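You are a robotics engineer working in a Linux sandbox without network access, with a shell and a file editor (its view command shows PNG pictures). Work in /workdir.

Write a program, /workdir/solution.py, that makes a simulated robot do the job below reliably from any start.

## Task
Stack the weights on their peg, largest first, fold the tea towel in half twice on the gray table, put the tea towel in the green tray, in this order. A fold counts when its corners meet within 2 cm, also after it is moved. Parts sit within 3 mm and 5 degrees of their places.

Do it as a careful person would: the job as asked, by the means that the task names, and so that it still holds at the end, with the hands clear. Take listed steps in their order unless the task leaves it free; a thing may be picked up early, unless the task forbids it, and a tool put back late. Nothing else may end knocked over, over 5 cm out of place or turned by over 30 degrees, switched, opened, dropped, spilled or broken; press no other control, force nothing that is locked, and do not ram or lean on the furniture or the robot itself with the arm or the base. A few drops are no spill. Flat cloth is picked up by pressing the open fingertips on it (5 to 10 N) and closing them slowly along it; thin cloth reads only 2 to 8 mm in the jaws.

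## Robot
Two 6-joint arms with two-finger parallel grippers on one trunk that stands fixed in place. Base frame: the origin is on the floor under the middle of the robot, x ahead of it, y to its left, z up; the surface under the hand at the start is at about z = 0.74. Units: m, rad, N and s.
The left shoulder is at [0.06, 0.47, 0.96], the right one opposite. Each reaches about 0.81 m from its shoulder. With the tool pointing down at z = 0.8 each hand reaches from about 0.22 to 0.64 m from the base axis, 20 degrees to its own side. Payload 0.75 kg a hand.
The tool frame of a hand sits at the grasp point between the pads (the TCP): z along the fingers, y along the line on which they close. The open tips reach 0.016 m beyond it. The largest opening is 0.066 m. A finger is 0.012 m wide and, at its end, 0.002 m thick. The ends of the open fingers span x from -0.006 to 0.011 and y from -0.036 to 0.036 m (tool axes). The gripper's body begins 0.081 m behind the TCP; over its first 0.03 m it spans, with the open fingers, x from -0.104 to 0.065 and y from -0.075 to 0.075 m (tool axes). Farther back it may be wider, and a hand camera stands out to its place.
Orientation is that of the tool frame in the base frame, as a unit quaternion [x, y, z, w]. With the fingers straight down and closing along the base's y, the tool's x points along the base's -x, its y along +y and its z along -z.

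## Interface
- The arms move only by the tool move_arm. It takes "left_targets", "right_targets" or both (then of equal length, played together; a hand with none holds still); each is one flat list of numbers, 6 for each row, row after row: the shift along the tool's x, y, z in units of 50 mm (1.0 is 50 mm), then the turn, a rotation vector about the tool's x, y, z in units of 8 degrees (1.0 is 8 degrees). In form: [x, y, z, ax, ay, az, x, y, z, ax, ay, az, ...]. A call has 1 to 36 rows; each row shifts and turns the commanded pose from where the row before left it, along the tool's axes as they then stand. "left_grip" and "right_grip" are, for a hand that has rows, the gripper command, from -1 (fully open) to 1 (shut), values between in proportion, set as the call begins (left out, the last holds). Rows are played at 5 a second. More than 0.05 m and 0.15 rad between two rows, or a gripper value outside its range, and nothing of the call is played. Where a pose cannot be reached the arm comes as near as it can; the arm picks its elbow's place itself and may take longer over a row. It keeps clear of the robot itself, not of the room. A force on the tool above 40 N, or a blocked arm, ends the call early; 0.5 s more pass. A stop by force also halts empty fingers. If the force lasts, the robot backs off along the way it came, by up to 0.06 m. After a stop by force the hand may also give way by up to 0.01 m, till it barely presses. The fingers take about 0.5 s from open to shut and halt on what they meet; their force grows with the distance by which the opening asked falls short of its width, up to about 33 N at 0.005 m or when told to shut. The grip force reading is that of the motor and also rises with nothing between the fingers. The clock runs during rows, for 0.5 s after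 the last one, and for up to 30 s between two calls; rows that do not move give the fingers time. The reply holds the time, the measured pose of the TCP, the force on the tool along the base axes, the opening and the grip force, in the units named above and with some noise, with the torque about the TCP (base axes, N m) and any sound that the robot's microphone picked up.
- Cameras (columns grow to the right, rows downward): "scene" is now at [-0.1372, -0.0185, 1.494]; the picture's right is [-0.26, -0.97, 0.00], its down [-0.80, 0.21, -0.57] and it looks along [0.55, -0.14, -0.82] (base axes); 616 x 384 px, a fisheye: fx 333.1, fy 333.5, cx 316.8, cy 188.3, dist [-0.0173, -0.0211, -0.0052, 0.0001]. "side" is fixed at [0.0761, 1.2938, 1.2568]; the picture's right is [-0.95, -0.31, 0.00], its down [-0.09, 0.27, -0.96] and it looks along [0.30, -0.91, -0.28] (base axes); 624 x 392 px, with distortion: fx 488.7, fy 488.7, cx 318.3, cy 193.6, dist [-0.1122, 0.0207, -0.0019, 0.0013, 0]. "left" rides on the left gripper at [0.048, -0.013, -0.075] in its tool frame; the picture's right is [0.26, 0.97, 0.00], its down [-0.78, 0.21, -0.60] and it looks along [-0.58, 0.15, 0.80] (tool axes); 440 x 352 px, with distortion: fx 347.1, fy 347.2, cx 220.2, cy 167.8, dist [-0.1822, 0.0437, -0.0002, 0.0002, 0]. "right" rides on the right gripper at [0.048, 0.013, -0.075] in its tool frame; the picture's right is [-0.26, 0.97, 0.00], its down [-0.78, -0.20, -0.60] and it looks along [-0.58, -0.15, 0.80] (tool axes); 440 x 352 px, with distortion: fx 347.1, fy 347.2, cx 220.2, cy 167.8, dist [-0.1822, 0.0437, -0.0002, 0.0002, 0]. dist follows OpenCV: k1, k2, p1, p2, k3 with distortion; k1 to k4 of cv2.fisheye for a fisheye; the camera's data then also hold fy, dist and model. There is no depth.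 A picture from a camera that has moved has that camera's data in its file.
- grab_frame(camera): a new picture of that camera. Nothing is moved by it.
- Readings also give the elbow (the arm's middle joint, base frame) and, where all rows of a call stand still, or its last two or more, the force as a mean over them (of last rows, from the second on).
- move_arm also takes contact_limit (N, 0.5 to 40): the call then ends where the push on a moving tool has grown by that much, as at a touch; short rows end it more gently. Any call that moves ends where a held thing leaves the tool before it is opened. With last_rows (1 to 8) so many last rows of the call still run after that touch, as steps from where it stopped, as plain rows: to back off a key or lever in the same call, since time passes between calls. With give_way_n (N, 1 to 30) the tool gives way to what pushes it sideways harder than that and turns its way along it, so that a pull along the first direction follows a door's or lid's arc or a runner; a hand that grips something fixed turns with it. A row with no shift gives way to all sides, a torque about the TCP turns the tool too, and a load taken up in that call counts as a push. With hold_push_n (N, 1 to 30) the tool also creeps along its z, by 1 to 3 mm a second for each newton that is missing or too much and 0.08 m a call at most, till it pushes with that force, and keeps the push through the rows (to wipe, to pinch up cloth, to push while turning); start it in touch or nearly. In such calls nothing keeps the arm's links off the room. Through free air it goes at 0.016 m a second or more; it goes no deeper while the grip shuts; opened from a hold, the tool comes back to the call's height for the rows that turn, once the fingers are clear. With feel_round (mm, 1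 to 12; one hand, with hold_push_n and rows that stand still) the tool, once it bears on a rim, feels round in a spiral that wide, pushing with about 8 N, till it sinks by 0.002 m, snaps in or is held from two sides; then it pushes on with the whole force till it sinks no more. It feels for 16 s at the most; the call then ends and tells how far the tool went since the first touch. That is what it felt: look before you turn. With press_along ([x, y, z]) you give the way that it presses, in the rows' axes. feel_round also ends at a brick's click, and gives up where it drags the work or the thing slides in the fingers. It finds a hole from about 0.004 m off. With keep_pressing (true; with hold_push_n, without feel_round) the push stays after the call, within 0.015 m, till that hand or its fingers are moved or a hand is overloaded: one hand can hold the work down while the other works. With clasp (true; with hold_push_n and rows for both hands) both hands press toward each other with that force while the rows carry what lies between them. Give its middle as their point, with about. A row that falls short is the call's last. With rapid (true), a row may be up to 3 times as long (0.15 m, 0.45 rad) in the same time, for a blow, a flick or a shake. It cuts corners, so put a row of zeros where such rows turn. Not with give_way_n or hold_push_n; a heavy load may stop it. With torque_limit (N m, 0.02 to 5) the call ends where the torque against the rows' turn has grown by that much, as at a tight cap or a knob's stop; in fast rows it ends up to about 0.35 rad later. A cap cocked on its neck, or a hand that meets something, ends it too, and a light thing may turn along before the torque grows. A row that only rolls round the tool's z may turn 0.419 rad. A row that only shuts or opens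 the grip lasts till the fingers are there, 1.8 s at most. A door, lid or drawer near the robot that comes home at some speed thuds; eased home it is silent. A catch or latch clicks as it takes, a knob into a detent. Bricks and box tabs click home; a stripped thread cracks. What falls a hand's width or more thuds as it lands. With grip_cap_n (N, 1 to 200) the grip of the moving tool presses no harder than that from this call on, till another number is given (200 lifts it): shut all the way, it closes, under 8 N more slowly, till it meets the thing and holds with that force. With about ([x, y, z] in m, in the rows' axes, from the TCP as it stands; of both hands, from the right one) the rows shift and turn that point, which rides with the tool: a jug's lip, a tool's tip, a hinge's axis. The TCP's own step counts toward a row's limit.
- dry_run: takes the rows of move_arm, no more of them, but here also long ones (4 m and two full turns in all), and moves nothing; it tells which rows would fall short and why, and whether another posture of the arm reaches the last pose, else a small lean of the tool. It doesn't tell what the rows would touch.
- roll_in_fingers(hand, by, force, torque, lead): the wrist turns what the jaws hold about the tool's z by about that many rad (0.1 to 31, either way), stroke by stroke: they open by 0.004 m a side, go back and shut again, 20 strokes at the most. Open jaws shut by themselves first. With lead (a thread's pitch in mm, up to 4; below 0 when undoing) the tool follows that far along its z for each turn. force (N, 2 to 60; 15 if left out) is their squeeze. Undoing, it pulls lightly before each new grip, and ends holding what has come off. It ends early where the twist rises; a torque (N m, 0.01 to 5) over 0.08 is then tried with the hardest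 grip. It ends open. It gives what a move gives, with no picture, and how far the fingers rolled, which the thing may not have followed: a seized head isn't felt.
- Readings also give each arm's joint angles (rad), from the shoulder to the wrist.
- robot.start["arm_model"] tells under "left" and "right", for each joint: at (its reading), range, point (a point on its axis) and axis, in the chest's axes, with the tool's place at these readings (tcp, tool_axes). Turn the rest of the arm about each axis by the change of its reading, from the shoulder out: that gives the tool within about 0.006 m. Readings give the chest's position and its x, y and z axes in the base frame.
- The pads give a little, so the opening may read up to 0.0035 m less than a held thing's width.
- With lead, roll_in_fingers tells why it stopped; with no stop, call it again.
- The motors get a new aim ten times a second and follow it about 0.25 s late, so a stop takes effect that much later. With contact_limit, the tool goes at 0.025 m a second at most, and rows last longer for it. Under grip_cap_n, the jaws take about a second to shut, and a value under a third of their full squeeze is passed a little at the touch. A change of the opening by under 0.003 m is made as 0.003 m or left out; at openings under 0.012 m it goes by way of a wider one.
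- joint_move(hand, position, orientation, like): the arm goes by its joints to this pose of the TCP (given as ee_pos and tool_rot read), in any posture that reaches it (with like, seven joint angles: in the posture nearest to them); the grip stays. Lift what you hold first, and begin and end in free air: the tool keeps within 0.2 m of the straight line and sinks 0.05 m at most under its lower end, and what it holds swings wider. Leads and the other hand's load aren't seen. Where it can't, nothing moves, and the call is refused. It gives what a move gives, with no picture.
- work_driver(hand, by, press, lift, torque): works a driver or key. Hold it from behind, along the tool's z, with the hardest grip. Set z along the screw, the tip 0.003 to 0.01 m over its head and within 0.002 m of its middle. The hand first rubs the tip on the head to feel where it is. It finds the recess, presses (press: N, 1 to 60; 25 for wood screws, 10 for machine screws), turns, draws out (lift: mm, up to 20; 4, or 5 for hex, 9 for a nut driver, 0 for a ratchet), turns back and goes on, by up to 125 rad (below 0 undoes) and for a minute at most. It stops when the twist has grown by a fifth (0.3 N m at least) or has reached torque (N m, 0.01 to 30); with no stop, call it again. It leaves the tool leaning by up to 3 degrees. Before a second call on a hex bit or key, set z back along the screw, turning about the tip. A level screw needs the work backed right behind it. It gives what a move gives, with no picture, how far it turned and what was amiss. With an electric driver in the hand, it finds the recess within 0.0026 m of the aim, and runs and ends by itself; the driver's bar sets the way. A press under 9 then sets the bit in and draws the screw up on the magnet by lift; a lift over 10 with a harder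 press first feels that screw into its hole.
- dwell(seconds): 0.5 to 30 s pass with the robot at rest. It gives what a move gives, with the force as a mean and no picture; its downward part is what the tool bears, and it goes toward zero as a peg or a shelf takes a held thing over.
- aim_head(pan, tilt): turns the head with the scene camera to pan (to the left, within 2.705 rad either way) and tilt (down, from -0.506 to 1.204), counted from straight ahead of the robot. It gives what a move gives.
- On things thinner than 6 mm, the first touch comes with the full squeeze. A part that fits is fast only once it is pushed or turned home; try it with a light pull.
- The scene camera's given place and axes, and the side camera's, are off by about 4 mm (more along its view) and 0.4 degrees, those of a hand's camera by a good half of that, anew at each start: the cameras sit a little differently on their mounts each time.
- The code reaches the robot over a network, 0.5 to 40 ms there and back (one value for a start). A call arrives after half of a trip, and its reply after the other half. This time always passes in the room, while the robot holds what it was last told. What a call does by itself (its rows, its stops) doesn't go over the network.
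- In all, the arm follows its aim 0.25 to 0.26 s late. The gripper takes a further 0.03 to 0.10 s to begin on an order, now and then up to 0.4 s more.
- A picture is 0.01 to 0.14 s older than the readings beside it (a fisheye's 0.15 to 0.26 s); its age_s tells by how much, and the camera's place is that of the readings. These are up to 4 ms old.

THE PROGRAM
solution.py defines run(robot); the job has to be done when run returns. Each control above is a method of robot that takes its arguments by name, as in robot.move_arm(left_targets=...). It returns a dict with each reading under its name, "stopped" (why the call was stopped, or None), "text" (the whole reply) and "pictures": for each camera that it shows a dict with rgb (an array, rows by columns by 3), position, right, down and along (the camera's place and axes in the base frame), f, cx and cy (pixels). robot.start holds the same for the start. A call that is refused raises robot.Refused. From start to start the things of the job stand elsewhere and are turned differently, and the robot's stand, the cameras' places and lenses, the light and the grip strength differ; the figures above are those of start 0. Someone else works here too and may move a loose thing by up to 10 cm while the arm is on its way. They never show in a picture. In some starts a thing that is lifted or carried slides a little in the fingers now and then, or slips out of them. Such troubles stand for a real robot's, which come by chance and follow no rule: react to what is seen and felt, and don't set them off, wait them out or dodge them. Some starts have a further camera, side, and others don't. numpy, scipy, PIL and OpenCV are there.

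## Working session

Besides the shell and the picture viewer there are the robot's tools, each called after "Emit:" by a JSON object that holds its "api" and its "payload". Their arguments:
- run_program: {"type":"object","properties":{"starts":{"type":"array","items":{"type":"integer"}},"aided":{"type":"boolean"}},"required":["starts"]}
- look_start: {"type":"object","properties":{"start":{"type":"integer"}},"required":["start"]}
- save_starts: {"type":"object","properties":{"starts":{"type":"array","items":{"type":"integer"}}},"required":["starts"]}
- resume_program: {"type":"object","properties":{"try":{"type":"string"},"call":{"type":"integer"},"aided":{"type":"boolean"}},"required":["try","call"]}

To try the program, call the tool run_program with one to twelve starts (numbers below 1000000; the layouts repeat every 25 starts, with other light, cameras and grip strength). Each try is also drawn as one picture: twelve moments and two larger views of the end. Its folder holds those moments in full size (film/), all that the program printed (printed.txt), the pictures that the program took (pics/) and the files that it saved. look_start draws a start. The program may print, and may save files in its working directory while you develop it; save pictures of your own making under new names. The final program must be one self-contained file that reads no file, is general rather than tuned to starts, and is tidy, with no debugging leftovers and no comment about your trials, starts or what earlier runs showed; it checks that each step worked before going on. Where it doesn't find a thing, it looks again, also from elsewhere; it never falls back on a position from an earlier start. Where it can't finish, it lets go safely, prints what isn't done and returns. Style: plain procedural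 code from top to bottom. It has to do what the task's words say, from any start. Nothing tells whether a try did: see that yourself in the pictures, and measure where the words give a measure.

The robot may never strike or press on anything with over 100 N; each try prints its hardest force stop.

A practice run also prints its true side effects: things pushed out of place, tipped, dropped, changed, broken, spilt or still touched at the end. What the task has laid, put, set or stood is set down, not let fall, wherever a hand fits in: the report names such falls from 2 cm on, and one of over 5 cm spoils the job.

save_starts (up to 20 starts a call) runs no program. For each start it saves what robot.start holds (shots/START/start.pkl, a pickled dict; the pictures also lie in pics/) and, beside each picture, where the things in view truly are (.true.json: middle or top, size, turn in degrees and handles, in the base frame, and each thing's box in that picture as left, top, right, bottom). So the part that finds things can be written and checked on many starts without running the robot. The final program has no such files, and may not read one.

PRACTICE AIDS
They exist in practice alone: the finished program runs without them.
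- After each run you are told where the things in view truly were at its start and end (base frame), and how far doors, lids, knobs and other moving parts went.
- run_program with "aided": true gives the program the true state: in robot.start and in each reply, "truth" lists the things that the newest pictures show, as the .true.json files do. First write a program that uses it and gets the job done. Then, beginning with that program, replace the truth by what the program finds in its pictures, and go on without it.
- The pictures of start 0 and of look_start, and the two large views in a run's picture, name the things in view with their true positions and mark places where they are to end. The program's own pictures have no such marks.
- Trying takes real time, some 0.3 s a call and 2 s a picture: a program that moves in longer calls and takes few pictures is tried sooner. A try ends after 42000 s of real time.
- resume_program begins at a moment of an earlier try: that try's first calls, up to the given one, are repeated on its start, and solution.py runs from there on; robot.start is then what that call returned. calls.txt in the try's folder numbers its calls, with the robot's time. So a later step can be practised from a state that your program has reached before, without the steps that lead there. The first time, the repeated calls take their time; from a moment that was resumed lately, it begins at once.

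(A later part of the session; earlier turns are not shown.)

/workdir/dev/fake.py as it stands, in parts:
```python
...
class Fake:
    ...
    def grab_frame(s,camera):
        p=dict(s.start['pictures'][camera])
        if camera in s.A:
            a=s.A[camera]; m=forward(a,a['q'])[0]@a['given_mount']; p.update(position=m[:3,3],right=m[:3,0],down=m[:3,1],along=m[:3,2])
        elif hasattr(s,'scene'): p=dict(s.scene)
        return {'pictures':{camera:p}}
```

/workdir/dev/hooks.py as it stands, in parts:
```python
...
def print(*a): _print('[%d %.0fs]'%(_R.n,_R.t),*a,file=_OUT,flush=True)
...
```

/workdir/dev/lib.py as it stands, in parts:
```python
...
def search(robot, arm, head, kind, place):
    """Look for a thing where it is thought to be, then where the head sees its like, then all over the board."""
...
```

```bash
cd /workdir && cat > dev/t_mc.py <<'E'
import glob,re,numpy as np
from scipy.stats import norm
S=[]
for d in sorted(glob.glob('/workdir/runs/0[45]*_start*/out.txt')):
    r=d.split('/')[-2]
    if not 45<=int(r[:3])<=56: continue
    L=open(d).read().split('\n')
    last=lambda tag:([l for l in L if '** '+tag+' ' in l and 'spread' in l] or [None])[-1]
    f,e,t=last('fold2'),last('t-end'),last('tray')
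    if not(f and e and t): continue
    def corners(l,way):
        P=np.array(eval(re.search(r'pairs (\S+)',l)[1]),float); E=np.array(eval(re.search(r' e (\S+)',l)[1]),float)
        C=np.array([P[0]/2,-E+P[1]/2,-E-P[1]/2,-P[0]/2]); y=-way; x=np.cross(y,[0,0,1])
        return (C-C[0])@np.c_[x,y,[0,0,1]]
    W=np.array(eval(e.split()[-1]),float)[-1]/1000; a=.16*.5; W=np.array([[np.cos(a),-np.sin(a),0],[np.sin(a),np.cos(a),0],[0,0,1]])@W
    o=[l for l in L if '] out [' in l]; o=np.array(eval(o[-1].split()[3]),float)/1000 if o else np.array([.07,-1,0])
    S.append((r,corners(f,o),corners(t,W)))
F=np.array([s[1] for s in S]); T=np.array([s[2] for s in S]); runs=np.array([int(s[0][:3]) for s in S])
ok=np.linalg.norm(F[:,:,None]-F[:,None],axis=3).max((1,2))<30
np.set_printoptions(precision=1,suppress=True,linewidth=160)
for r in np.unique(runs): m=ok&(runs==r); print(r,m.sum(),'fold2',F[m].mean(0)[[3,1,2]].ravel(),'tray',T[m].mean(0)[[3,1,2]].ravel(),'sd',T[m].std(0)[[3,1,2],:2].ravel())
m=ok&(runs>=48); T=T[m]; F=F[m]; print(len(T))
def risk(T,pairs,s=1.8):
    D=np.linalg.norm(T[:,:,None]-T[:,None],axis=3); D=np.max([D[:,a,b] for a,b in pairs],0); return 100*norm.cdf((D-20)/s).mean()
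for name,pairs in (('all',[(0,1),(0,2),(0,3),(1,2),(1,3),(2,3)]),('mirror',[(0,1),(2,3),(0,3),(1,2)])):
    print(name)
    for dy in range(-5,4):
        print(dy,np.array([risk(T+np.array([0,1,1,0])[:,None]*[dx,dy,0],pairs) for dx in range(-4,5)]))
E
python3 dev/t_mc.py
```

```text
45 12 fold2 [ -1.9 -12.7   0.    6.2  -9.7   4.    1.9  -1.3   6. ] tray [ -1.2 -14.6  -0.1   2.9 -10.    3.8  -5.6  -8.2   5.8] sd [2.  1.7 3.9 2.2 3.8 4. ]
47 12 fold2 [ -1.8 -12.7   0.    5.3 -10.7   4.2   0.6  -4.    6.3] tray [ -1.1 -14.4   0.    2.4 -11.8   3.9  -5.6 -10.5   6.1] sd [2.  1.5 3.5 3.1 5.  3.9]
48 11 fold2 [ -1.6 -12.5  -0.1   5.2  -7.2   3.9   1.3  -0.5   6.2] tray [ -0.7 -14.   -0.3   3.6  -6.5   3.6  -3.   -4.3   5.8] sd [2.2 2.1 5.7 1.8 6.  4.3]
49 11 fold2 [ -0.9 -12.4   0.    5.7 -10.2   4.3   0.   -4.9   7. ] tray [ -0.4 -13.7  -0.1   4.3 -11.3   3.8  -3.6 -10.3   5.9] sd [1.5 2.4 2.3 2.1 3.7 2.8]
51 12 fold2 [ -1.4 -12.6  -0.1   3.9 -10.4   3.9  -1.   -4.    6.2] tray [ -1.6 -13.8  -0.1   1.6 -10.5   3.9  -6.6  -9.    6. ] sd [1.8 1.5 3.1 3.5 5.1 2.9]
52 12 fold2 [ -1.8 -12.8   0.1   6.1  -8.1   4.2   0.5  -1.7   6.7] tray [ -1.4 -14.5  -0.1   4.3  -8.1   3.9  -5.2  -7.3   6. ] sd [2.  1.2 4.5 2.3 5.7 4.9]
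53 11 fold2 [ -1.1 -12.6  -0.2   4.8  -7.9   4.   -0.9  -3.6   6.4] tray [ -1.4 -14.1  -0.1   3.5  -8.6   3.9  -5.6  -9.3   5.9] sd [1.9 1.2 2.7 1.7 3.4 2.9]
56 11 fold2 [ -1.3 -12.6  -0.1   4.8  -8.4   4.   -0.3  -3.7   6.4] tray [ -0.1 -13.2  -0.2   3.2  -9.6   3.7  -6.3 -10.3   5.9] sd [1.9 1.6 1.8 1.7 2.7 3.6]
68
all
-5 [39.6 35.6 32.  28.7 25.7 23.3 21.6 20.9 21.4]
-4 [32.6 28.4 24.6 21.2 18.3 16.1 14.6 14.1 14.6]
-3 [26.4 22.1 18.3 15.1 12.5 10.7  9.6  9.4 10. ]
-2 [21.  16.9 13.4 10.5  8.4  7.   6.4  6.4  7.1]
-1 [17.  13.3 10.3  8.   6.3  5.3  4.9  5.1  5.8]
0 [14.5 11.4  9.   7.2  5.9  5.1  4.8  5.   5.7]
1 [13.3 10.9  9.1  7.7  6.7  6.   5.8  6.   6.6]
2 [13.4 11.5 10.1  9.1  8.3  7.8  7.6  7.8  8.4]
3 [14.4 12.7 11.7 10.9 10.4 10.1 10.1 10.3 10.9]
mirror
-5 [ 9.1  8.4  8.1  8.3  8.7  9.5 10.7 12.3 14.5]
-4 [ 7.3  6.5  6.1  6.1  6.3  6.8  7.6  8.8 10.5]
-3 [6.1 5.4 4.8 4.6 4.7 5.  5.7 6.6 7.9]
-2 [5.5 4.7 4.1 3.8 3.7 3.9 4.4 5.1 6.2]
-1 [5.6 4.7 4.1 3.7 3.5 3.5 3.9 4.5 5.3]
0 [6.3 5.6 4.9 4.4 4.  3.9 4.1 4.5 5.1]
1 [7.6 6.9 6.4 5.9 5.5 5.2 5.2 5.3 5.7]
2 [9.4 8.8 8.4 8.  7.6 7.2 7.  6.9 7.1]
3 [11.7 11.  10.6 10.2  9.9  9.5  9.2  9.   9. ]
```

```bash
cd /workdir && cat > dev/t_mc2.py <<'E'
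import glob,re,numpy as np
np.set_printoptions(precision=0,suppress=True,linewidth=200)
rows=[]
for d in sorted(glob.glob('/workdir/runs/0[45]*_start*/out.txt')):
    r=d.split('/')[-2]
    if not 45<=int(r[:3])<=56: continue
    L=open(d).read().split('\n')
    last=lambda tag:([l for l in L if '** '+tag+' ' in l and 'spread' in l] or [None])[-1]
    f,s,e,t=last('fold2'),last('t-shut'),last('t-end'),last('tray')
    if not(f and e and t): continue
    def corners(l,way):
        P=np.array(eval(re.search(r'pairs (\S+)',l)[1]),float); E=np.array(eval(re.search(r' e (\S+)',l)[1]),float)
        C=np.array([P[0]/2,-E+P[1]/2,-E-P[1]/2,-P[0]/2]); y=-way; x=np.cross(y,[0,0,1])
        return (C-C[0])@np.c_[x,y,[0,0,1]]
    X=np.array(eval(e.split()[-1]),float)/1000
    W=X[-1]; a=.08; W=np.array([[np.cos(a),-np.sin(a),0],[np.sin(a),np.cos(a),0],[0,0,1]])@W
    ro=[l for l in L if '] room ' in l][-1].split(); room=float(ro[3]); o=np.array(eval(ro[4]),float)/1000
    cre=np.array(eval(last('t-ready').split()[-1]),float)[0]/1000
    S,T=corners(s,o),corners(t,W)
    if np.linalg.norm(S[:,None]-S,axis=2).max()>30: continue
    ang=lambda v:np.degrees(np.arctan2(v[0],-v[1]))
    w=float(re.findall(r'\[([\d.]+)\]',s)[0]); w2=float(re.findall(r'\[([\d.]+)\]',e)[0])
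    rows.append((r,S,T,dict(room=min(room,.2)*1000,a0=ang(o),a1=ang(X[3]),a2=ang(X[4]),a3=ang(X[5]),l1=np.linalg.norm((X[0]-cre)[:2])*1000,ex=X[2,0]*1000,ey=X[2,1]*1000,w=w,w2=w2,reach=np.hypot(X[2,0]-.06,X[2,1]+.47)*1000,dt=int(re.match(r'\[\d+ (\d+)',e)[1])-int(re.match(r'\[\d+ (\d+)',s)[1]))))
D=np.array([(T-S)[[3,1,2],:2].ravel() for _,S,T,_ in rows])
print(len(D),D.mean(0).round(1).tolist(),D.std(0).round(1).tolist())
K=list(rows[0][3]); V=np.array([[x[3][k] for k in K] for x in rows]); 
K+=['S3x','S3y','S1x','S1y','S2x','S2y','S21y','S21x']; V=np.c_[V,[np.r_[S[[3,1,2],:2].ravel(),(S[2]-S[1])[1],(S[2]-S[1])[0]] for _,S,_,_ in rows]]
print('        C3x C3y C1x C1y C2x C2y')
for k,v in zip(K,V.T): print('%6s'%k,np.array([100*np.corrcoef(v,d)[0,1] for d in D.T]))
for i in np.argsort(D[:,5]): print(rows[i][0],D[i],V[i,:12])
E
python3 dev/t_mc2.py
```

```text
92 [-0.9, -1.2, -2.9, -1.1, -5.2, -5.2] [1.8, 1.5, 1.7, 1.4, 2.4, 2.9]
        C3x C3y C1x C1y C2x C2y
  room [ 14.  -4.  -7.  -9. -17.  -9.]
    a0 [ 2. -9. -6. 18.  5.  7.]
    a1 [ 40.  -4.   5. -19.  -3.   1.]
    a2 [-41. -24. -14.  12.  -1.  20.]
    a3 [-69. -18. -22.  23.  -7.  14.]
    l1 [ 47. -10.   8. -15.   3.   5.]
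    ex [-36. -32. -17.  15.  -7.  16.]
    ey [ 29.  16.  11. -28.   2.  -2.]
     w [ 26. -10.   7.  -5. -18. -40.]
    w2 [ 28.  -2.  11.  -5. -18. -41.]
 reach [-38. -33. -17.  17.  -7.  16.]
    dt [ 39. -13.   0. -17.   9.   5.]
   S3x [-26.   1.   2.  -5.  -2.  -1.]
   S3y [23.  0. 16.  1. 22. 11.]
   S1x [ 6. -9.  2. -4.  0. -6.]
   S1y [ 24.   6.  21. -24.  -1.  -9.]
   S2x [ -4. -15.   4.   5.  -2.   2.]
   S2y [ 10. -15.  -4.  -3.  -7.  -6.]
  S21y [-13. -24. -28.  22.  -7.   2.]
  S21x [-19. -17.   4.  17.  -4.  14.]
047_start126 [  1.   0.  -3.  -3.  -7. -12.] [ 200.   -4.   52.   13.   -6.  237.  492. -407.    7.    7.  437.    6.]
056_start249 [ -2.   0.  -4.  -4. -11. -12.] [ 200.   -1.   35.    3.   -1.  244.  562. -631.    3.    3.  527.    4.]
056_start254 [ -2.  -1.  -1.  -2.  -5. -10.] [ 200.   -1.   38.   10.    7.  200.  580. -550.    7.    7.  526.    5.]
051_start215 [  1.  -1.  -3.  -2.  -7. -10.] [ 163.   -2.   28.   -8.  -14.  243.  425. -476.    6.    6.  365.    4.]
045_start117 [  2.   0.  -2.  -3.  -5. -10.] [ 200.   -2.   56.    7.  -10.  286.  528. -481.    7.    7.  468.    6.]
047_start174 [ -1.  -2.  -4.  -1.  -8. -10.] [ 200.   -2.   34.    3.   -1.  241.  562. -632.    7.    7.  527.    5.]
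049_start185 [-2. -5. -3. -2. -8. -9.] [ 200.   -1.   61.    9.  -12.  316.  596. -500.    7.    7.  537.    7.]
045_start114 [-2. -2. -3.  0. -8. -9.] [ 200.   -1.   48.   23.   20.  217.  640. -485.    8.    8.  580.    5.]
053_start226 [ 1.  0. -4. -3. -7. -9.] [ 200.   -3.   50.   11.   -6.  237.  493. -406.    7.    7.  438.    5.]
051_start219 [ 2.  0. -3. -3. -8. -9.] [ 200.   -1.   54.   16.   -2.  247.  521. -412.    6.    6.  465.    6.]
047_start165 [-1.  0. -3. -3. -6. -9.] [ 159.   -3.   29.   -8.  -14.  243.  426. -477.    6.    6.  366.    6.]
049_start171 [ 0.  0. -3. -1. -5. -9.] [ 200.   -3.   48.    4.   -5.  233.  512. -494.    8.    8.  453.    5.]
052_start220 [-0.  0. -3. -1. -7. -9.] [ 200.    0.   56.    5.   -7.  279.  556. -517.    7.    7.  498.    6.]
047_start144 [-0. -1. -5. -2. -8. -9.] [ 200.   -2.   53.   16.   -2.  247.  518. -411.    7.    7.  462.    5.]
047_start169 [ 1.  1. -4. -0. -9. -9.] [ 200.   -2.   50.   14.   -1.  226.  518. -410.    8.    8.  462.    5.]
053_start229 [-3. -1. -3. -2. -6. -8.] [ 200.    0.   37.   10.    6.  194.  578. -547.    3.    3.  524.    5.]
052_start221 [ 0. -1. -1. -1. -6. -8.] [ 200.   -3.   48.    5.   -5.  246.  517. -500.    8.    8.  458.    5.]
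056_start251 [ 2.  2. -4. -2. -6. -8.] [ 200.   -2.   50.   12.   -6.  236.  490. -407.    8.    8.  435.    5.]
052_start224 [ 0.  0. -1.  0. -7. -8.] [ 200.    0.   35.    3.   -1.  239.  563. -629.    8.    8.  528.    5.]
045_start105 [-2. -2. -6. -2. -9. -8.] [ 200.   -2.   46.    9.    3.  243.  620. -564.    6.    3.  568.    5.]
056_start248 [-3. -2. -3. -2. -6. -8.] [ 200.   -1.   41.   21.   19.  190.  592. -506.    6.    6.  533.    4.]
045_start123 [ 0. -2. -4. -1. -7. -7.] [ 200.   -2.   42.   20.   19.  196.  590. -501.    7.    6.  531.    5.]
056_start253 [ 1. -1. -2. -3. -5. -7.] [ 200.   -2.   48.   16.   12.  226.  585. -475.    5.    6.  525.    5.]
049_start157 [-0. -0. -4. -3. -7. -7.] [ 169.   -1.   55.    3.  -18.  268.  485. -375.    6.    6.  435.    7.]
049_start199 [-2. -1. -4. -2. -5. -7.] [ 200.   -1.   35.    3.   -1.  230.  561. -627.    3.    3.  525.    5.]
048_start154 [-2. -1. -4. -2. -5. -7.] [ 200.   -1.   39.    8.    5.  192.  577. -547.    3.    3.  523.    5.]
045_start121 [ 0.  0. -5. -2. -9. -7.] [ 200.   -4.   48.    4.   -5.  239.  514. -496.    7.    7.  455.    6.]
056_start244 [-1.  2. -2. -2. -7. -7.] [ 200.   -3.   50.   14.   -1.  230.  517. -410.    7.    7.  461.    5.]
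049_start167 [-0. -2. -5. -2. -8. -7.] [ 200.   -2.   56.    8.  -10.  298.  528. -485.    6.    3.  468.    7.]
052_start228 [-0. -1. -2. -2. -6. -7.] [ 200.   -2.   49.   16.   12.  228.  586. -477.    6.    6.  526.    5.]
052_start216 [ 0. -1. -1. -3. -7. -7.] [ 200.    0.   60.   13.   -5.  284.  605. -494.    7.    7.  546.    6.]
048_start153 [ 0.  1. -2.  0. -5. -6.] [ 200.   -2.   50.   16.   12.  228.  589. -473.    5.    5.  529.    5.]
052_start222 [ 0. -1. -2. -2. -4. -6.] [ 200.    1.   60.    7.  -14.  308.  551. -470.    8.    8.  491.    6.]
045_start115 [-0.  0. -3. -1. -6. -6.] [ 161.   -2.   29.   -8.  -14.  242.  427. -477.    6.    6.  367.    5.]
053_start236 [-2. -1. -3. -3. -6. -6.] [ 164.   -7.   19.    7.    7.  176.  458. -444.    6.    7.  399.    5.]
052_start227 [ 0. -1. -3. -1. -4. -6.] [ 200.    1.   65.   13.   -8.  347.  640. -498.    6.    6.  581.    6.]
053_start234 [-2. -1. -3. -2. -6. -6.] [ 200.    0.   51.   24.   21.  223.  633. -478.    7.    7.  573.    5.]
045_start110 [-0. -2. -4. -3. -4. -6.] [ 200.    2.   61.    9.  -12.  320.  601. -505.    6.    3.  542.    6.]
051_start205 [-4. -3. -6. -0. -9. -6.] [ 200.   -2.   46.   10.    4.  238.  620. -561.    3.    3.  567.    5.]
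053_start231 [-1. -2. -2. -1. -5. -6.] [ 200.    1.   65.   11.  -12.  312.  577. -426.    7.    7.  519.    6.]
049_start172 [ 1. -1. -2. -2. -2. -6.] [ 200.   -1.   57.    6.  -15.  284.  548. -465.    3.    3.  488.    7.]
051_start208 [-3. -2. -3. -3. -4. -5.] [ 200.   -1.   54.   23.   20.  228.  620. -444.    3.    3.  561.    5.]
048_start156 [ 1. -2. -2. -1. -5. -5.] [ 200.   -0.   65.   10.  -12.  311.  575. -424.    4.    3.  517.    7.]
053_start232 [ 1.  0.  0. -1. -1. -5.] [ 147.   -1.   57.   12.  -11.  263.  490. -379.    3.    3.  440.    6.]
047_start158 [-5. -3. -7. -2. -9. -5.] [ 200.   -4.   53.   26.   21.  247.  622. -442.    3.    3.  563.    5.]
047_start159 [-2. -1. -3. -1. -6. -5.] [ 200.    0.   52.   24.   21.  221.  636. -481.    7.    7.  576.    5.]
056_start246 [ 0. -1. -3. -1. -7. -5.] [ 200.   -3.   48.    4.   -5.  243.  517. -496.    3.    3.  458.    5.]
049_start168 [-0. -1. -1. -1. -2. -5.] [ 200.   -4.   44.   10.    6.  194.  530. -476.    3.    3.  470.    4.]
051_start214 [ -3.  -0.  -5.   2. -11.  -5.] [ 200.   -1.   45.   24.   22.  193.  646. -488.    3.    3.  586.    5.]
045_start108 [-3. -3. -8. -1. -9. -5.] [ 200.   -4.   53.   27.   20.  267.  626. -444.    3.    4.  567.    5.]
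045_start102 [ 1. -3. -4. -2. -4. -5.] [ 200.    2.   65.   12.   -8.  342.  637. -497.    6.    6.  578.    8.]
051_start218 [-1.  0. -1.  0. -5. -5.] [ 200.   -1.   48.    9.    2.  214.  528. -476.    3.    3.  468.    4.]
047_start151 [ 0. -2. -5. -4. -7. -4.] [ 200.   -5.   51.   12.   -6.  249.  491. -409.    3.    3.  435.    6.]
047_start156 [  1.  -2.  -7.  -2. -11.  -4.] [ 200.    1.   67.   11.  -11.  310.  576. -425.    4.    4.  518.    7.]
053_start233 [-1. -1. -2. -1. -5. -4.] [ 200.   -3.   56.   28.   19.  281.  623. -441.    7.    7.  564.    5.]
047_start161 [-4. -2. -3. -1. -4. -4.] [ 162.   -6.   19.    9.    9.  175.  462. -441.    3.    3.  403.    5.]
045_start100 [-1. -1. -3. -1. -5. -4.] [ 200.   -4.   45.   -3.  -13.  246.  479. -506.    3.    3.  421.    5.]
052_start208 [-4. -2. -4. -2. -5. -4.] [ 200.   -5.   53.   26.   21.  255.  623. -444.    3.    3.  564.    5.]
051_start157 [ 1.  0. -2. -3. -5. -4.] [ 158.   -1.   55.    3.  -18.  266.  483. -375.    3.    3.  434.    5.]
056_start245 [ 0. -1. -1.  1. -5. -4.] [ 200.   -2.   57.    6.   -7.  291.  551. -516.    6.    6.  493.    5.]
048_start190 [-1. -0. -1. -0. -3. -4.] [ 159.   -4.   26.   -8.  -12.  232.  428. -478.    3.    3.  368.    5.]
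045_start109 [-5. -3. -6. -1. -6. -3.] [ 200.   -0.   53.   24.   21.  221.  632. -475.    6.    3.  572.    5.]
051_start212 [ 1. -3. -3.  0. -3. -3.] [ 200.   -1.   64.   19.   -4.  307.  613. -448.    6.    6.  553.    6.]
052_start213 [-3. -2. -4.  1. -4. -3.] [ 154.    2.   11.   10.   12.  160.  504. -617.    6.    6.  468.    4.]
053_start239 [-5. -2. -1. -2. -4. -3.] [ 200.   -2.   42.   23.   21.  192.  645. -490.    3.    3.  585.    4.]
051_start213 [-4. -3. -3.  0. -2. -3.] [ 146.    0.    9.   10.   11.  153.  503. -617.    3.    3.  467.    4.]
048_start150 [ 2.  4. -4. -3. -3. -3.] [ 200.   -3.   44.   -3.  -12.  255.  482. -508.    4.    4.  424.    5.]
056_start260 [ 0.  1. -4. -1. -7. -3.] [ 200.   -1.   62.   10.  -11.  317.  600. -499.    3.    3.  541.    6.]
051_start216 [-1. -2. -3. -1. -4. -3.] [ 200.    0.   58.   17.   -4.  300.  606. -495.    3.    3.  547.    6.]
048_start183 [-2. -2. -2.  0. -6. -3.] [ 200.   -5.   54.   28.   21.  274.  628. -443.    6.    6.  569.    4.]
051_start217 [ 1.  0. -4. -0. -4. -3.] [ 200.   -4.   55.    7.  -10.  294.  527. -486.    3.    3.  467.    5.]
056_start250 [ 1. -0. -2. -0. -4. -3.] [ 200.    0.   48.   -2.  -14.  247.  481. -507.    4.    3.  423.    5.]
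049_start170 [-0. -1. -3. -0. -3. -3.] [ 200.    0.   57.    6.   -7.  276.  557. -520.    3.    3.  500.    6.]
053_start237 [-1. -2.  0.  0. -3. -3.] [ 200.   -2.   64.   19.   -4.  314.  616. -449.    3.    3.  556.    6.]
052_start226 [-0. -3. -0.  0. -2. -3.] [ 200.   -5.   48.   10.   -7.  228.  493. -408.    8.    3.  437.    5.]
048_start162 [-1. -3. -1.  1. -2. -2.] [ 200.   -1.   64.   20.   -4.  304.  611. -446.    8.    7.  552.    7.]
052_start225 [ 0. -2. -4. -0. -5. -2.] [ 196.    1.   45.   -2.  -12.  232.  480. -507.    3.    3.  422.    4.]
048_start155 [-2. -3. -3.  0. -4. -2.] [ 200.   -2.   46.   10.    4.  245.  618. -564.    5.    3.  566.    5.]
056_start242 [ 3. -4. -3. -2. -4. -2.] [ 200.   -2.   55.    8.  -10.  298.  528. -485.    6.    6.  468.    6.]
045_start113 [-1. -3. -5.  1. -7. -2.] [ 151.   -1.    8.    9.   11.  157.  503. -617.    6.    5.  467.    5.]
047_start173 [-2. -3. -4. -1. -2. -2.] [ 200.   -1.   40.   20.   19.  195.  591. -502.    9.   10.  532.    5.]
053_start238 [-3. -1. -1.  2. -1. -2.] [ 162.    2.   10.   10.   12.  167.  504. -619.    3.    3.  468.    4.]
048_start160 [-1.  0. -4.  0. -5. -2.] [ 200.    1.   60.    9.  -12.  319.  599. -504.    4.    3.  540.    7.]
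049_start182 [-0. -3.  3. -0.  1. -2.] [ 200.   -5.   57.   12.  -11.  278.  494. -381.    3.    3.  443.    6.]
053_start230 [ 0. -3. -1.  0. -3. -2.] [ 200.   -0.   48.   11.    4.  244.  620. -565.    7.    6.  568.    5.]
048_start152 [-0. -4. -1. -0. -2. -1.] [ 200.   -1.   66.   14.   -8.  344.  639. -494.    6.    6.  579.    7.]
049_start164 [-3.  4. -4. -3. -1. -1.] [ 200.   -1.   47.   23.   20.  217.  638. -489.    3.    3.  578.    6.]
052_start223 [-2. -2. -1.  3. -3. -1.] [ 200.   -1.   41.   21.   19.  196.  590. -502.    7.    7.  531.    5.]
047_start149 [-1. -4. -2.  2. -1. -1.] [ 200.   -1.   35.    3.   -1.  231.  560. -625.    7.    7.  523.    6.]
048_start184 [-3. -3. -5.  3. -4.  0.] [ 200.    1.   51.   24.   21.  226.  629. -474.    3.    3.  569.    5.]
051_start211 [-5. -1. -2.  2. -2.  0.] [ 164.   -5.   18.    7.    7.  177.  458. -445.    3.    3.  399.    4.]
049_start166 [-2. -2. -2.  0. -1.  2.] [ 200.   -0.   59.   17.   -3.  303.  598. -493.    3.    3.  538.    7.]
```

```bash
cd /workdir && for r in 065_start256 066_start275; do echo == $r; tail -52 runs/$r/calls.txt | tr '\n' ';'; echo; ls runs/$r/pics | grep png | tail -22 | tr '\n' ' '; echo; done; cat dev/mkresume.py; cat dev/res.sh; ls exp | tr '\n' ' '
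```

```text
== 065_start256
257 356.4 s move_arm;258 359.4 s move_arm;259 360.6 s move_arm;260 364.7 s move_arm;261 366.5 s move_arm;262 367.7 s move_arm;263 368.6 s move_arm;264 369.8 s move_arm;265 371.9 s move_arm;266 373.5 s move_arm;267 375.2 s move_arm;268 376.2 s move_arm;269 377.0 s move_arm;270 378.1 s move_arm;271 380.9 s move_arm;272 386.2 s move_arm;273 386.3 s grab_frame;274 386.4 s grab_frame;275 388.8 s move_arm;276 388.9 s grab_frame;277 392.3 s move_arm;278 392.4 s grab_frame;279 392.5 s grab_frame;280 395.4 s move_arm;281 396.3 s move_arm;282 397.3 s move_arm;283 398.4 s move_arm;284 401.2 s move_arm;285 401.2 s grab_frame;286 401.4 s grab_frame;287 405.2 s move_arm;288 405.2 s grab_frame;289 409.4 s move_arm;290 411.4 s move_arm;291 412.3 s move_arm;292 413.3 s move_arm;293 414.2 s move_arm;294 415.4 s move_arm;295 416.3 s move_arm;296 423.0 s move_arm;297 423.9 s move_arm;298 424.9 s move_arm;299 425.8 s move_arm;300 426.6 s move_arm;301 426.6 s grab_frame;302 433.2 s move_arm;303 433.3 s grab_frame;304 435.4 s move_arm;305 436.3 s move_arm;306 438.5 s move_arm;307 441.9 s move_arm;308 441.9 s grab_frame;
247_left.png 253_left.png 256_left.png 264_left.png 266_left.png 271_left.png 273_left.png 275_left.png 278_left.png 280_scene.png 282_scene.png 312_scene.png 313_scene.png 315_left.png 317_left.png 318_scene.png 324_scene.png 325_scene.png 327_scene.png 341_scene.png 343_scene.png 348_scene.png 
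== 066_start275
244 340.2 s move_arm;245 343.2 s move_arm;246 344.3 s move_arm;247 348.4 s move_arm;248 350.2 s move_arm;249 351.1 s move_arm;250 352.0 s move_arm;251 353.1 s move_arm;252 355.3 s move_arm;253 356.2 s move_arm;254 357.9 s move_arm;255 358.8 s move_arm;256 359.6 s move_arm;257 360.7 s move_arm;258 363.2 s move_arm;259 368.4 s move_arm;260 368.4 s grab_frame;261 368.5 s grab_frame;262 370.7 s move_arm;263 370.7 s grab_frame;264 374.3 s move_arm;265 374.3 s grab_frame;266 374.4 s grab_frame;267 377.3 s move_arm;268 378.2 s move_arm;269 379.3 s move_arm;270 382.1 s move_arm;271 382.1 s grab_frame;272 382.2 s grab_frame;273 386.0 s move_arm;274 386.0 s grab_frame;275 390.5 s move_arm;276 392.4 s move_arm;277 393.3 s move_arm;278 394.3 s move_arm;279 395.2 s move_arm;280 396.1 s move_arm;281 397.2 s move_arm;282 398.1 s move_arm;283 404.8 s move_arm;284 405.7 s move_arm;285 406.6 s move_arm;286 407.5 s move_arm;287 408.2 s move_arm;288 408.2 s grab_frame;289 413.4 s move_arm;290 413.4 s grab_frame;291 415.5 s move_arm;292 416.4 s move_arm;293 418.5 s move_arm;294 421.3 s move_arm;295 421.3 s grab_frame;
229_left.png 241_left.png 245_left.png 251_left.png 253_left.png 258_left.png 261_left.png 263_left.png 265_left.png 267_scene.png 269_scene.png 297_scene.png 298_scene.png 300_left.png 302_left.png 303_scene.png 308_scene.png 309_scene.png 311_scene.png 326_scene.png 328_scene.png 333_scene.png 
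# mkresume.py RUN CALL -> exp/res.py with resumed(robot) -> arms, head
from kn import *
import base64
run,call=sys.argv[1],int(sys.argv[2]); L=load(run)
if len(sys.argv)>3:
    keep=[];c=0
    for x in L:
        c+=x[0] not in('note','start')
        if c<=call: keep.append(x)
    L=keep+load(sys.argv[3])[1:]; call=int(sys.argv[4])
rob=types.SimpleNamespace(start=L[0][2]); arms=[make_arm(rob,h) for h in('left','right')]
cal=[r for n,k,r in L if n=='note' and k=='cal']
if cal:
    head=cal[-1]['head']
    for a,b in zip(arms,cal[-1]['arms']): a['errors']=b['errors']; a['white']=b.get('white')
else:
    s,SP=known_start(rob,arms); p=[r for n,k,r in L if n=='grab_frame' and k['camera']=='scene'][0]
    rob.grab_frame=lambda camera:p; lib.print=lambda *a:0; head=known_head(rob,s,SP)
    arms[0]['white']=np.median([white_of(r['pictures']['left']['rgb']) for n,k,r in L if n=='grab_frame' and k['camera']=='left'],0)
c=0;W=[]
for n,kw,r in L[1:]:
    if n=='note':
        if kw=='w': W.append(r)
        continue
    c+=1
    if c>call: break
    for a in arms:
        if a['hand']+'_targets' in kw:
            for row in np.reshape(kw[a['hand']+'_targets'],(-1,6)): a['aim']=a['aim']@frame(row[:3]*.05,turn(row[3:]*np.radians(8)))
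            take_reading(a,r)
            if r['stopped'] or any(k.startswith(a['hand']) and 'out of reach' in k for k in r): a['aim']=a['read']
b=base64.b64encode(pickle.dumps((arms,head,W[-4:]))).decode()
open('/workdir/exp/res.py','w').write(f"def resumed(robot):\n    import pickle,base64\n    return pickle.loads(base64.b64decode('{b}'))\n")
#!/bin/bash
# res.sh RUN pattern
for d in /workdir/runs/$1_*; do echo "== $(basename $d)"; grep -E "$2|Trace|Error|Trouble|reach|force on" $d/out.txt | cut -d' ' -f3- | sed 's/\*\* //; s/, /,/g' | cut -c1-${3:-150}; done
cal1.py cal2.py cloth1.py cloth10.py cloth11.py cloth12.py cloth13.py cloth14.py cloth15.py cloth2.py cloth3.py cloth4.py cloth5.py cloth6.py cloth7.py cloth8.py cloth9.py com2.py com3.py com4.py com5.py common.py d1.py d2.py dv.py f1.py h1.py h2.py h3.py h5.py hv.py hyst.py known.py known2.py res.py t1.py w1.py w2.py w3.py w4.py 
```

```bash
cd /workdir && cat > /tmp/peek.py <<'E'
def run(robot):
    for camera in ("left", "right", "scene"):
        reply = robot.grab_frame(camera=camera)
    for thing in reply.get("truth", []):
        if thing["name"] == "tea towel":
            print(thing["own_corners"])
E
cp /tmp/peek.py solution.py
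python3 - <<'E'
from PIL import Image
ims=[]
for r,fs in (('065_start256',['315_left','317_left','325_scene']),('066_start275',['300_left','302_left','309_scene'])):
    for f in fs:
        im=Image.open(f'/workdir/runs/{r}/pics/{f}.png').convert('RGB')
        if 'scene' in f: im=im.crop((220,170,420,330))
        ims.append(im.resize((550,440),Image.LANCZOS))
W=Image.new('RGB',(1650,880))
for k,im in enumerate(ims): W.paste(im,(550*(k%3),440*(k//3)))
W.save('/workdir/view/fail2.png')
E
```

```text
(no output)
```

View /workdir/view/fail2.png

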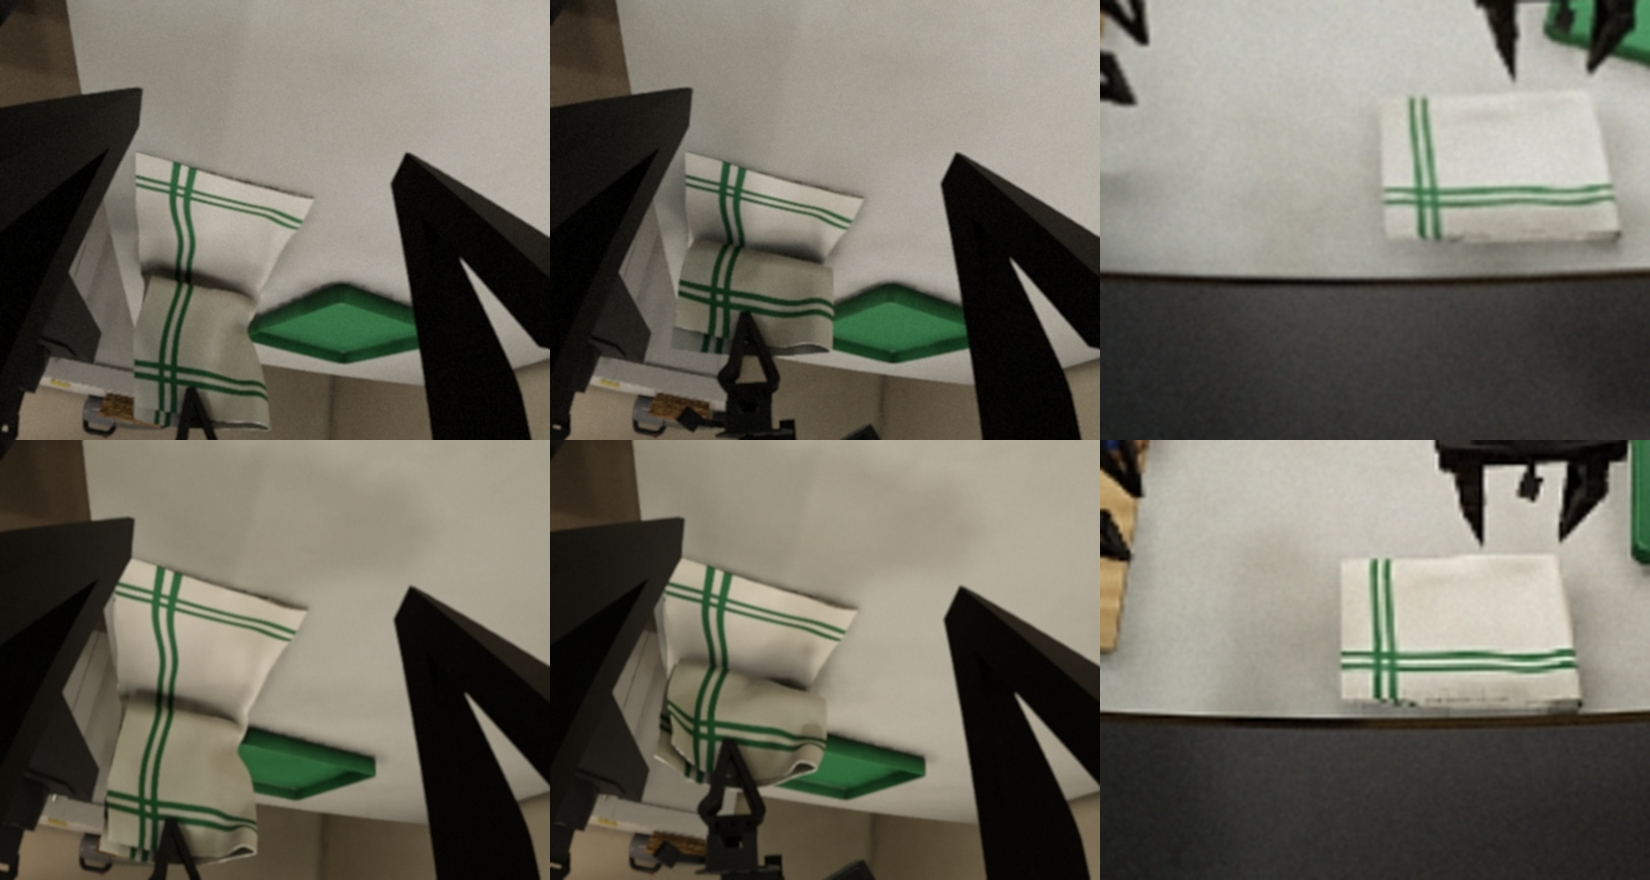

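Emit:
{"api": "resume_program", "payload": {"try": "065_start256", "call": 286, "aided": true}}

```text
start 256: the program ran to its end; ended at 402 s after 3 calls; force stops 0; side effects: none; picture: runs/067_start256/film.png
truly, at the start (base frame, m): peg stand middle [0.615, 0.306, 0.792], turned -143.0 degrees; blue pattern weight middle [0.395, 0.423, 0.756], turned 66.0 degrees; orange pattern weight middle [0.461, 0.315, 0.756], turned -173.0 degrees; purple pattern weight middle [0.288, 0.399, 0.754], turned 76.0 degrees; yellow pattern weight middle [0.573, 0.448, 0.756], turned -101.0 degrees; red pattern weight middle [0.506, 0.416, 0.756], turned -159.0 degrees; tea towel middle [0.471, 0.047, 0.741], its own corners [[0.309, 0.277, 0.741], [0.312, -0.166, 0.741], [0.627, -0.176, 0.742], [0.625, 0.268, 0.741]], 100% lying open; gray table top [0.632, -0.13, 0.74], turned 90.0 degrees; linen tray top [0.578, -0.355, 0.744], turned -108.0 degrees; weights board middle [0.444, 0.391, 0.744], turned 91.0 degrees
truly, at the end (base frame, m): peg stand middle [0.579, 0.327, 0.795], turned -144.0 degrees; blue pattern weight middle [0.578, 0.327, 0.768], turned 58.0 degrees; orange pattern weight middle [0.578, 0.326, 0.782], turned -162.0 degrees; purple pattern weight middle [0.578, 0.327, 0.796], turned 173.0 degrees; yellow pattern weight middle [0.578, 0.326, 0.81], turned -114.0 degrees; red pattern weight middle [0.579, 0.326, 0.824], turned 175.0 degrees; tea towel middle [0.347, -0.128, 0.745], its own corners [[0.271, -0.019, 0.741], [0.276, -0.022, 0.745], [0.272, -0.017, 0.747], [0.271, -0.032, 0.741]], 27% lying open; gray table top [0.632, -0.13, 0.74], turned 90.0 degrees; linen tray top [0.578, -0.355, 0.744], turned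 -108.0 degrees; weights board middle [0.444, 0.391, 0.744], turned 91.0 degrees; green tray middle [0.578, -0.355, 0.755], turned -108.0 degrees
[[0.271, -0.019, 0.741], [0.276, -0.022, 0.745], [0.272, -0.017, 0.747], [0.271, -0.032, 0.741]]
```

Emit:
{"api": "resume_program", "payload": {"try": "066_start275", "call": 272, "aided": true}}

```text
start 275: the program ran to its end; ended at 382 s after 3 calls; force stops 0; side effects: none; picture: runs/068_start275/film.png
truly, at the start (base frame, m): peg stand middle [0.592, 0.283, 0.795], turned -162.0 degrees; blue pattern weight middle [0.38, 0.424, 0.756], turned 70.0 degrees; orange pattern weight middle [0.428, 0.293, 0.756], turned 91.0 degrees; purple pattern weight middle [0.285, 0.287, 0.754], turned -162.0 degrees; yellow pattern weight middle [0.531, 0.411, 0.756], turned -64.0 degrees; red pattern weight middle [0.619, 0.416, 0.747], turned -62.0 degrees; tea towel middle [0.482, -0.017, 0.741], its own corners [[0.321, 0.213, 0.741], [0.322, -0.23, 0.741], [0.637, -0.24, 0.742], [0.637, 0.203, 0.741]], 100% lying open; gray table top [0.632, -0.18, 0.74], turned 90.0 degrees; linen tray top [0.487, -0.432, 0.744], turned -101.0 degrees; weights board middle [0.442, 0.338, 0.744], turned 91.0 degrees
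truly, at the end (base frame, m): peg stand middle [0.57, 0.284, 0.795], turned -162.0 degrees; blue pattern weight middle [0.569, 0.284, 0.768], turned 56.0 degrees; orange pattern weight middle [0.57, 0.285, 0.782], turned 96.0 degrees; purple pattern weight middle [0.57, 0.285, 0.796], turned -18.0 degrees; yellow pattern weight middle [0.57, 0.284, 0.81], turned -77.0 degrees; red pattern weight middle [0.57, 0.284, 0.824], turned -86.0 degrees; tea towel middle [0.321, -0.094, 0.745], its own corners [[0.249, 0.016, 0.741], [0.252, 0.011, 0.744], [0.247, 0.02, 0.747], [0.247, 0.002, 0.741]], 26% lying open; gray table top [0.632, -0.18, 0.74], turned 90.0 degrees; linen tray top [0.487, -0.432, 0.744], turned -101.0 degrees; weights board middle [0.442, 0.338, 0.744], turned 91.0 degrees; green tray middle [0.487, -0.432, 0.755], turned -101.0 degrees
[[0.249, 0.016, 0.741], [0.252, 0.011, 0.744], [0.247, 0.02, 0.747], [0.247, 0.002, 0.741]]
```

```bash
cd /workdir && cp final_065.py solution.py && cat > dev/t_mc3.py <<'E'
import glob,re,numpy as np
np.set_printoptions(precision=1,suppress=True,linewidth=200)
rows=[]
for d in sorted(glob.glob('/workdir/runs/05[2-6]_start*/out.txt')):
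    r=d.split('/')[-2]
    L=open(d).read().split('\n')
    last=lambda tag:([l for l in L if '** '+tag+' ' in l and 'spread' in l] or [None])[-1]
    f=last('fold2')
    if not f: continue
    ol=[l for l in L if '] out [' in l][-1].split(); o=np.array(eval(ol[3]),float)/1000; first=np.array(eval(ol[5]),float)
    y=-o; x=np.cross(y,[0,0,1]); B=np.c_[x,y,[0,0,1]]
    def corners(l):
        P=np.array(eval(re.search(r'pairs (\S+)',l)[1]),float); E=np.array(eval(re.search(r' e (\S+)',l)[1]),float)
        C=np.array([P[0]/2,-E+P[1]/2,-E-P[1]/2,-P[0]/2]); return (C-C[0])@B
    F=corners(f)
    al=[l for l in L if '] aim ' in l][-1].split(); off=np.array(eval(al[4]),float); seen=eval(al[3]); seen=np.array(seen if seen else [0,0,0],float)
    dn=np.array(eval(last('down').split()[-1]),float)
    at=lambda l:np.array(eval(re.search(r' at (\S+)',l)[1]),float)
    mv=np.r_[at(f)-at(last('half')),0]@B
    H=corners(last('half')); Dn=corners(last('down'))
    w=float(re.findall(r', ([\d.]+)\]',last('down'))[0])
    top=float(last('down').split('] ')[3].split()[0]) if 0 else float(re.search(r'at \S+ ([\d.]+)',last('down'))[1])*1000
    if np.linalg.norm(F[:,None]-F,axis=2).max()>30: continue
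    rows.append((r,F,dict(offz=off[2],offx=(off@B)[0],firstz=first[2],seeny=(seen@B)[1],hx=(dn[0]@B)[0],hy=(dn[0]@B)[1],hz=dn[0][2],mvy=mv[1],H1=H[1,1],H2=H[2,1],w=w,top=top,outx=o[0]*1000,C3=F[3,1])))
K=list(rows[0][2]); V=np.array([[x[2][k] for k in K] for x in rows]); Y=np.array([[F[1,1],F[2,1],F[2,1]-F[1,1],F[1,0],F[2,0]] for _,F,_ in rows])
print(len(Y),Y.mean(0),Y.std(0))
for k,v in zip(K,V.T): print('%7s'%k,'sd %.1f'%v.std(),np.array([100*np.corrcoef(v,d)[0,1] for d in Y.T]).round(),np.array([np.polyfit(v,d,1)[0] for d in Y.T]).round(2).tolist())
print(K)
for i in np.argsort(Y[:,1]): print(rows[i][0],Y[i].round(),V[i].round().astype(int))
E
python3 dev/t_mc3.py
```

```text
34 [-8.1 -2.9  5.2  5.3 -0.2] [1.8 2.8 1.9 3.  3.6]
   offz sd 2.2 [-19.  -4.  11. -17. -20.] [-0.16, -0.06, 0.1, -0.24, -0.33]
   offx sd 2.5 [16.  7. -5.  9. -9.] [0.11, 0.07, -0.04, 0.11, -0.12]
 firstz sd 2.5 [-10.  -1.   8.  -9. -15.] [-0.07, -0.01, 0.06, -0.1, -0.22]
  seeny sd 1.7 [17. 20. 13. 25.  6.] [0.19, 0.34, 0.15, 0.46, 0.13]
     hx sd 0.7 [36. 21. -4. 28. 37.] [0.94, 0.84, -0.1, 1.18, 1.86]
     hy sd 0.8 [ 30.  11. -12.   8.  18.] [0.69, 0.39, -0.3, 0.28, 0.83]
     hz sd 0.8 [  4. -12. -22.  31.  26.] [0.1, -0.42, -0.52, 1.16, 1.16]
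    mvy sd 1.3 [-18. -19. -11. -10.  -8.] [-0.25, -0.41, -0.16, -0.23, -0.21]
     H1 sd 23.2 [ 40.  11. -23.  26.  26.] [0.03, 0.01, -0.02, 0.03, 0.04]
     H2 sd 31.5 [ 36.   9. -22.  27.  35.] [0.02, 0.01, -0.01, 0.03, 0.04]
      w sd 0.2 [ 4.  1. -2. 60. 52.] [0.37, 0.19, -0.19, 8.3, 8.52]
    top sd 2.9 [ -0.   9.  13. -49. -54.] [-0.0, 0.08, 0.09, -0.52, -0.68]
   outx sd 27.9 [-21.   9.  34. -19. -17.] [-0.01, 0.01, 0.02, -0.02, -0.02]
     C3 sd 0.8 [ 17.  13.   2. -18. -29.] [0.39, 0.45, 0.05, -0.67, -1.34]
['offz', 'offx', 'firstz', 'seeny', 'hx', 'hy', 'hz', 'mvy', 'H1', 'H2', 'w', 'top', 'outx', 'C3']
056_start260 [-11. -11.   0.   2.  -2.] [   4    1    4   -1    1    1    0    0  -96 -102    2  799   70  -12]
053_start239 [-9. -7.  2.  6.  0.] [  -1    2    0   -2    1    0    2    2 -103  -99    2  799   65  -13]
056_start250 [-11.  -6.   5.   5.  -2.] [   4   -1    3   -1    0    1    2    0 -148 -164    2  803   90  -13]
052_start213 [-11.  -6.   6.   3.  -2.] [  -1   -1   -2   -5    0   -1   -1    2 -151 -171    2  798  105  -13]
053_start238 [-11.  -6.   5.  -0.  -4.] [  -1   -4   -3   -5    0   -1    0    2 -160 -174    2  797   90  -13]
056_start246 [-10.  -5.   5.   6.   1.] [  -4   -1   -3    1    1    1    1    1 -106 -102    2  796   50  -13]
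052_start216 [-8. -5.  3.  6.  1.] [   2   -1    2   -2   -1    1    1    0 -116 -159    2  800   95  -14]
053_start236 [-7. -4.  3.  6.  2.] [   0   -6    0   -2    1    1    1    0 -152 -174    2  803  -20  -14]
053_start229 [-9. -4.  4.  3. -2.] [   0    7    0   -4   -1   -1    0    0 -123 -151    2  798   75  -13]
052_start221 [-9. -4.  5.  3. -4.] [   2    2    3    0    0    1    1    0 -130 -150    2  802    0  -13]
052_start228 [-8. -4.  4.  5. -2.] [   0   -1   -1    1    0    0    1    0 -153 -173    2  803   60  -12]
053_start234 [-8. -4.  5.  3. -4.] [  -5    1   -5    3   -1    0    0    5  -91 -126    2  796   75  -12]
056_start251 [-8. -4.  4.  7.  3.] [  -1    4   -1   -1    0    1    1    3 -131 -142    2  798   55  -13]
056_start244 [-8. -4.  4.  7.  2.] [  -3    1   -3   -1    1    1    2    4 -123 -131    2  797   55  -13]
053_start233 [-9. -4.  5.  6.  0.] [  -1    1   -1    0    0    1    1    2 -126 -162    2  798   55  -12]
053_start237 [-7. -3.  3.  9.  5.] [   0    0    0    0    0    1    0    0  -95 -100    2  798   75  -13]
056_start254 [-9. -3.  5.  4. -2.] [  -2    1   -2    0    0    1    1    3 -110 -141    2  799   65  -14]
052_start227 [-11.  -3.   8.   4.  -3.] [   3    0    1    2    0    1    1    0 -153 -183    2  806  100  -14]
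052_start224 [-9. -3.  6.  5. -0.] [ -2  -1  -2  -1   0   0   1   1 -99 -96   2 799 105 -13]
053_start231 [-7. -3.  5.  3. -3.] [   0    1   -1    0    0    0    0    0 -111 -147    2  801  110  -12]
053_start232 [-6. -3.  3.  3. -5.] [   0    1   -1   -1    0    1    0    0 -133 -164    2  800   60  -11]
056_start253 [-8. -3.  5.  5.  1.] [  -2   -4   -5    0    1    0    0    0 -157 -171    2  801   55  -12]
056_start248 [-8. -2.  6.  2. -7.] [   1    2    2   -1    0   -1    1    0 -105 -156    2  801   80  -11]
052_start222 [-8. -2.  6.  5. -2.] [   2   -1    5    0   -1    1    0    0 -138 -177    2  799   90  -12]
052_start226 [-9. -2.  6. 17. 13.] [   0    0    0    0    0   -1    1    0 -118 -150    3  789   65  -13]
053_start230 [-7. -1.  5.  6.  2.] [  1  -1   2  -2   1   1   0   0 -91 -98   2 800  95 -13]
056_start245 [-6. -1.  5.  6.  1.] [   3    1    3   -2    0    1    0    0 -138 -148    2  802   75  -13]
053_start226 [-6. -1.  6.  8. -1.] [   0    7    0    0    1   -1    1    1 -130 -139    2  801   60  -13]
056_start249 [-7. -1.  6.  5.  1.] [  0   1   0  -2   1   1   1   2 -92 -87   2 799 105 -13]
052_start223 [-7. -1.  6.  5.  0.] [  0  -1   1  -2   0   1   0   0 -95 -89   2 798  75 -13]
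056_start242 [-6. -1.  5.  7.  0.] [  1   1   2   0   1   0  -1   0 -90 -92   2 800  65 -12]
052_start220 [-8. -0.  8.  6.  0.] [  -1   -2   -1    0    1    1    1    0 -144 -171    2  802  110  -11]
052_start208 [-2.  4.  6. 11.  7.] [ -3   1  -4   0   2   2   2   0 -83 -89   2 798  40 -13]
052_start225 [-8.  5. 13.  3. -3.] [   4    0    4   -1    0    0   -1    0 -148 -172    2  802   95  -13]
```

```bash
cd /workdir && cat >> dev/t_mc.py <<'E'
print('current method + the two failures, weighted as 2 of 58')
Tall=np.array([s[2] for s in S]); cur=Tall[ok&(runs>=52)]
cur=cur[cur[:,1,0]<14]
extra=np.array([[[0,0,0],[3,-3,4],[-3,3,6],[-1,-17,0]],[[0,0,0],[2,-6,4],[-4,2,6],[-2,-17,0]]],float)
old=Tall[ok&(runs>=45)&(runs<52)]; old=old+np.array([0,1,1,0])[:,None]*(cur[:,1].mean(0)-old[:,1].mean(0))*[1,1,0]
for name,pairs in (('all',[(0,1),(0,2),(0,3),(1,2),(1,3),(2,3)]),('mirror',[(0,1),(2,3),(0,3),(1,2)])):
    print(name,'dx=-1..4   | older method recentred')
    for dy in np.arange(-4,2.):
        sh=lambda T,dx:risk(T+np.array([0,1,1,0])[:,None]*[dx,dy,0],pairs,1.4)
        print(dy,np.array([(56*sh(cur,dx)+2*sh(extra,dx))/58 for dx in range(-1,5)]),np.array([sh(old,dx) for dx in range(-1,5)]))
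E
python3 dev/t_mc.py | tail -16
```

```text
3 [11.7 11.  10.6 10.2  9.9  9.5  9.2  9.   9. ]
current method + the two failures, weighted as 2 of 58
all dx=-1..4   | older method recentred
-4.0 [18.  14.4 11.4  9.   7.2  6.2] [13.  10.7  9.7  9.7 10.6 12.6]
-3.0 [12.3  9.1  6.6  4.8  3.6  3.2] [7.7 6.1 5.4 5.6 6.4 8.1]
-2.0 [8.1 5.6 3.9 2.9 2.5 2.6] [5.5 4.1 3.5 3.4 3.9 5.2]
-1.0 [5.8 4.1 3.2 2.9 3.  3.5] [5.4 4.1 3.2 3.  3.3 4.4]
0.0 [5.4 4.4 4.1 4.1 4.5 5.1] [6.5 5.3 4.5 4.2 4.5 5.5]
1.0 [6.4 5.8 5.7 5.8 6.1 6.8] [8.5 7.6 6.9 6.7 6.9 7.7]
mirror dx=-1..4   | older method recentred
-4.0 [0.2 0.2 0.2 0.2 0.4 0.8] [ 5.5  5.5  6.1  7.2  8.8 11.1]
-3.0 [0.3 0.3 0.3 0.4 0.6 0.9] [3.5 3.2 3.4 4.1 5.3 7.1]
-2.0 [0.8 0.8 0.9 1.  1.4 1.8] [2.9 2.2 2.1 2.4 3.2 4.6]
-1.0 [1.9 1.9 2.  2.3 2.7 3.2] [3.5 2.7 2.3 2.3 2.9 4. ]
0.0 [3.6 3.6 3.7 4.  4.3 4.7] [5.2 4.4 3.9 3.8 4.1 4.9]
1.0 [5.6 5.5 5.5 5.6 5.8 5.9] [7.5 7.  6.6 6.4 6.5 7. ]
```

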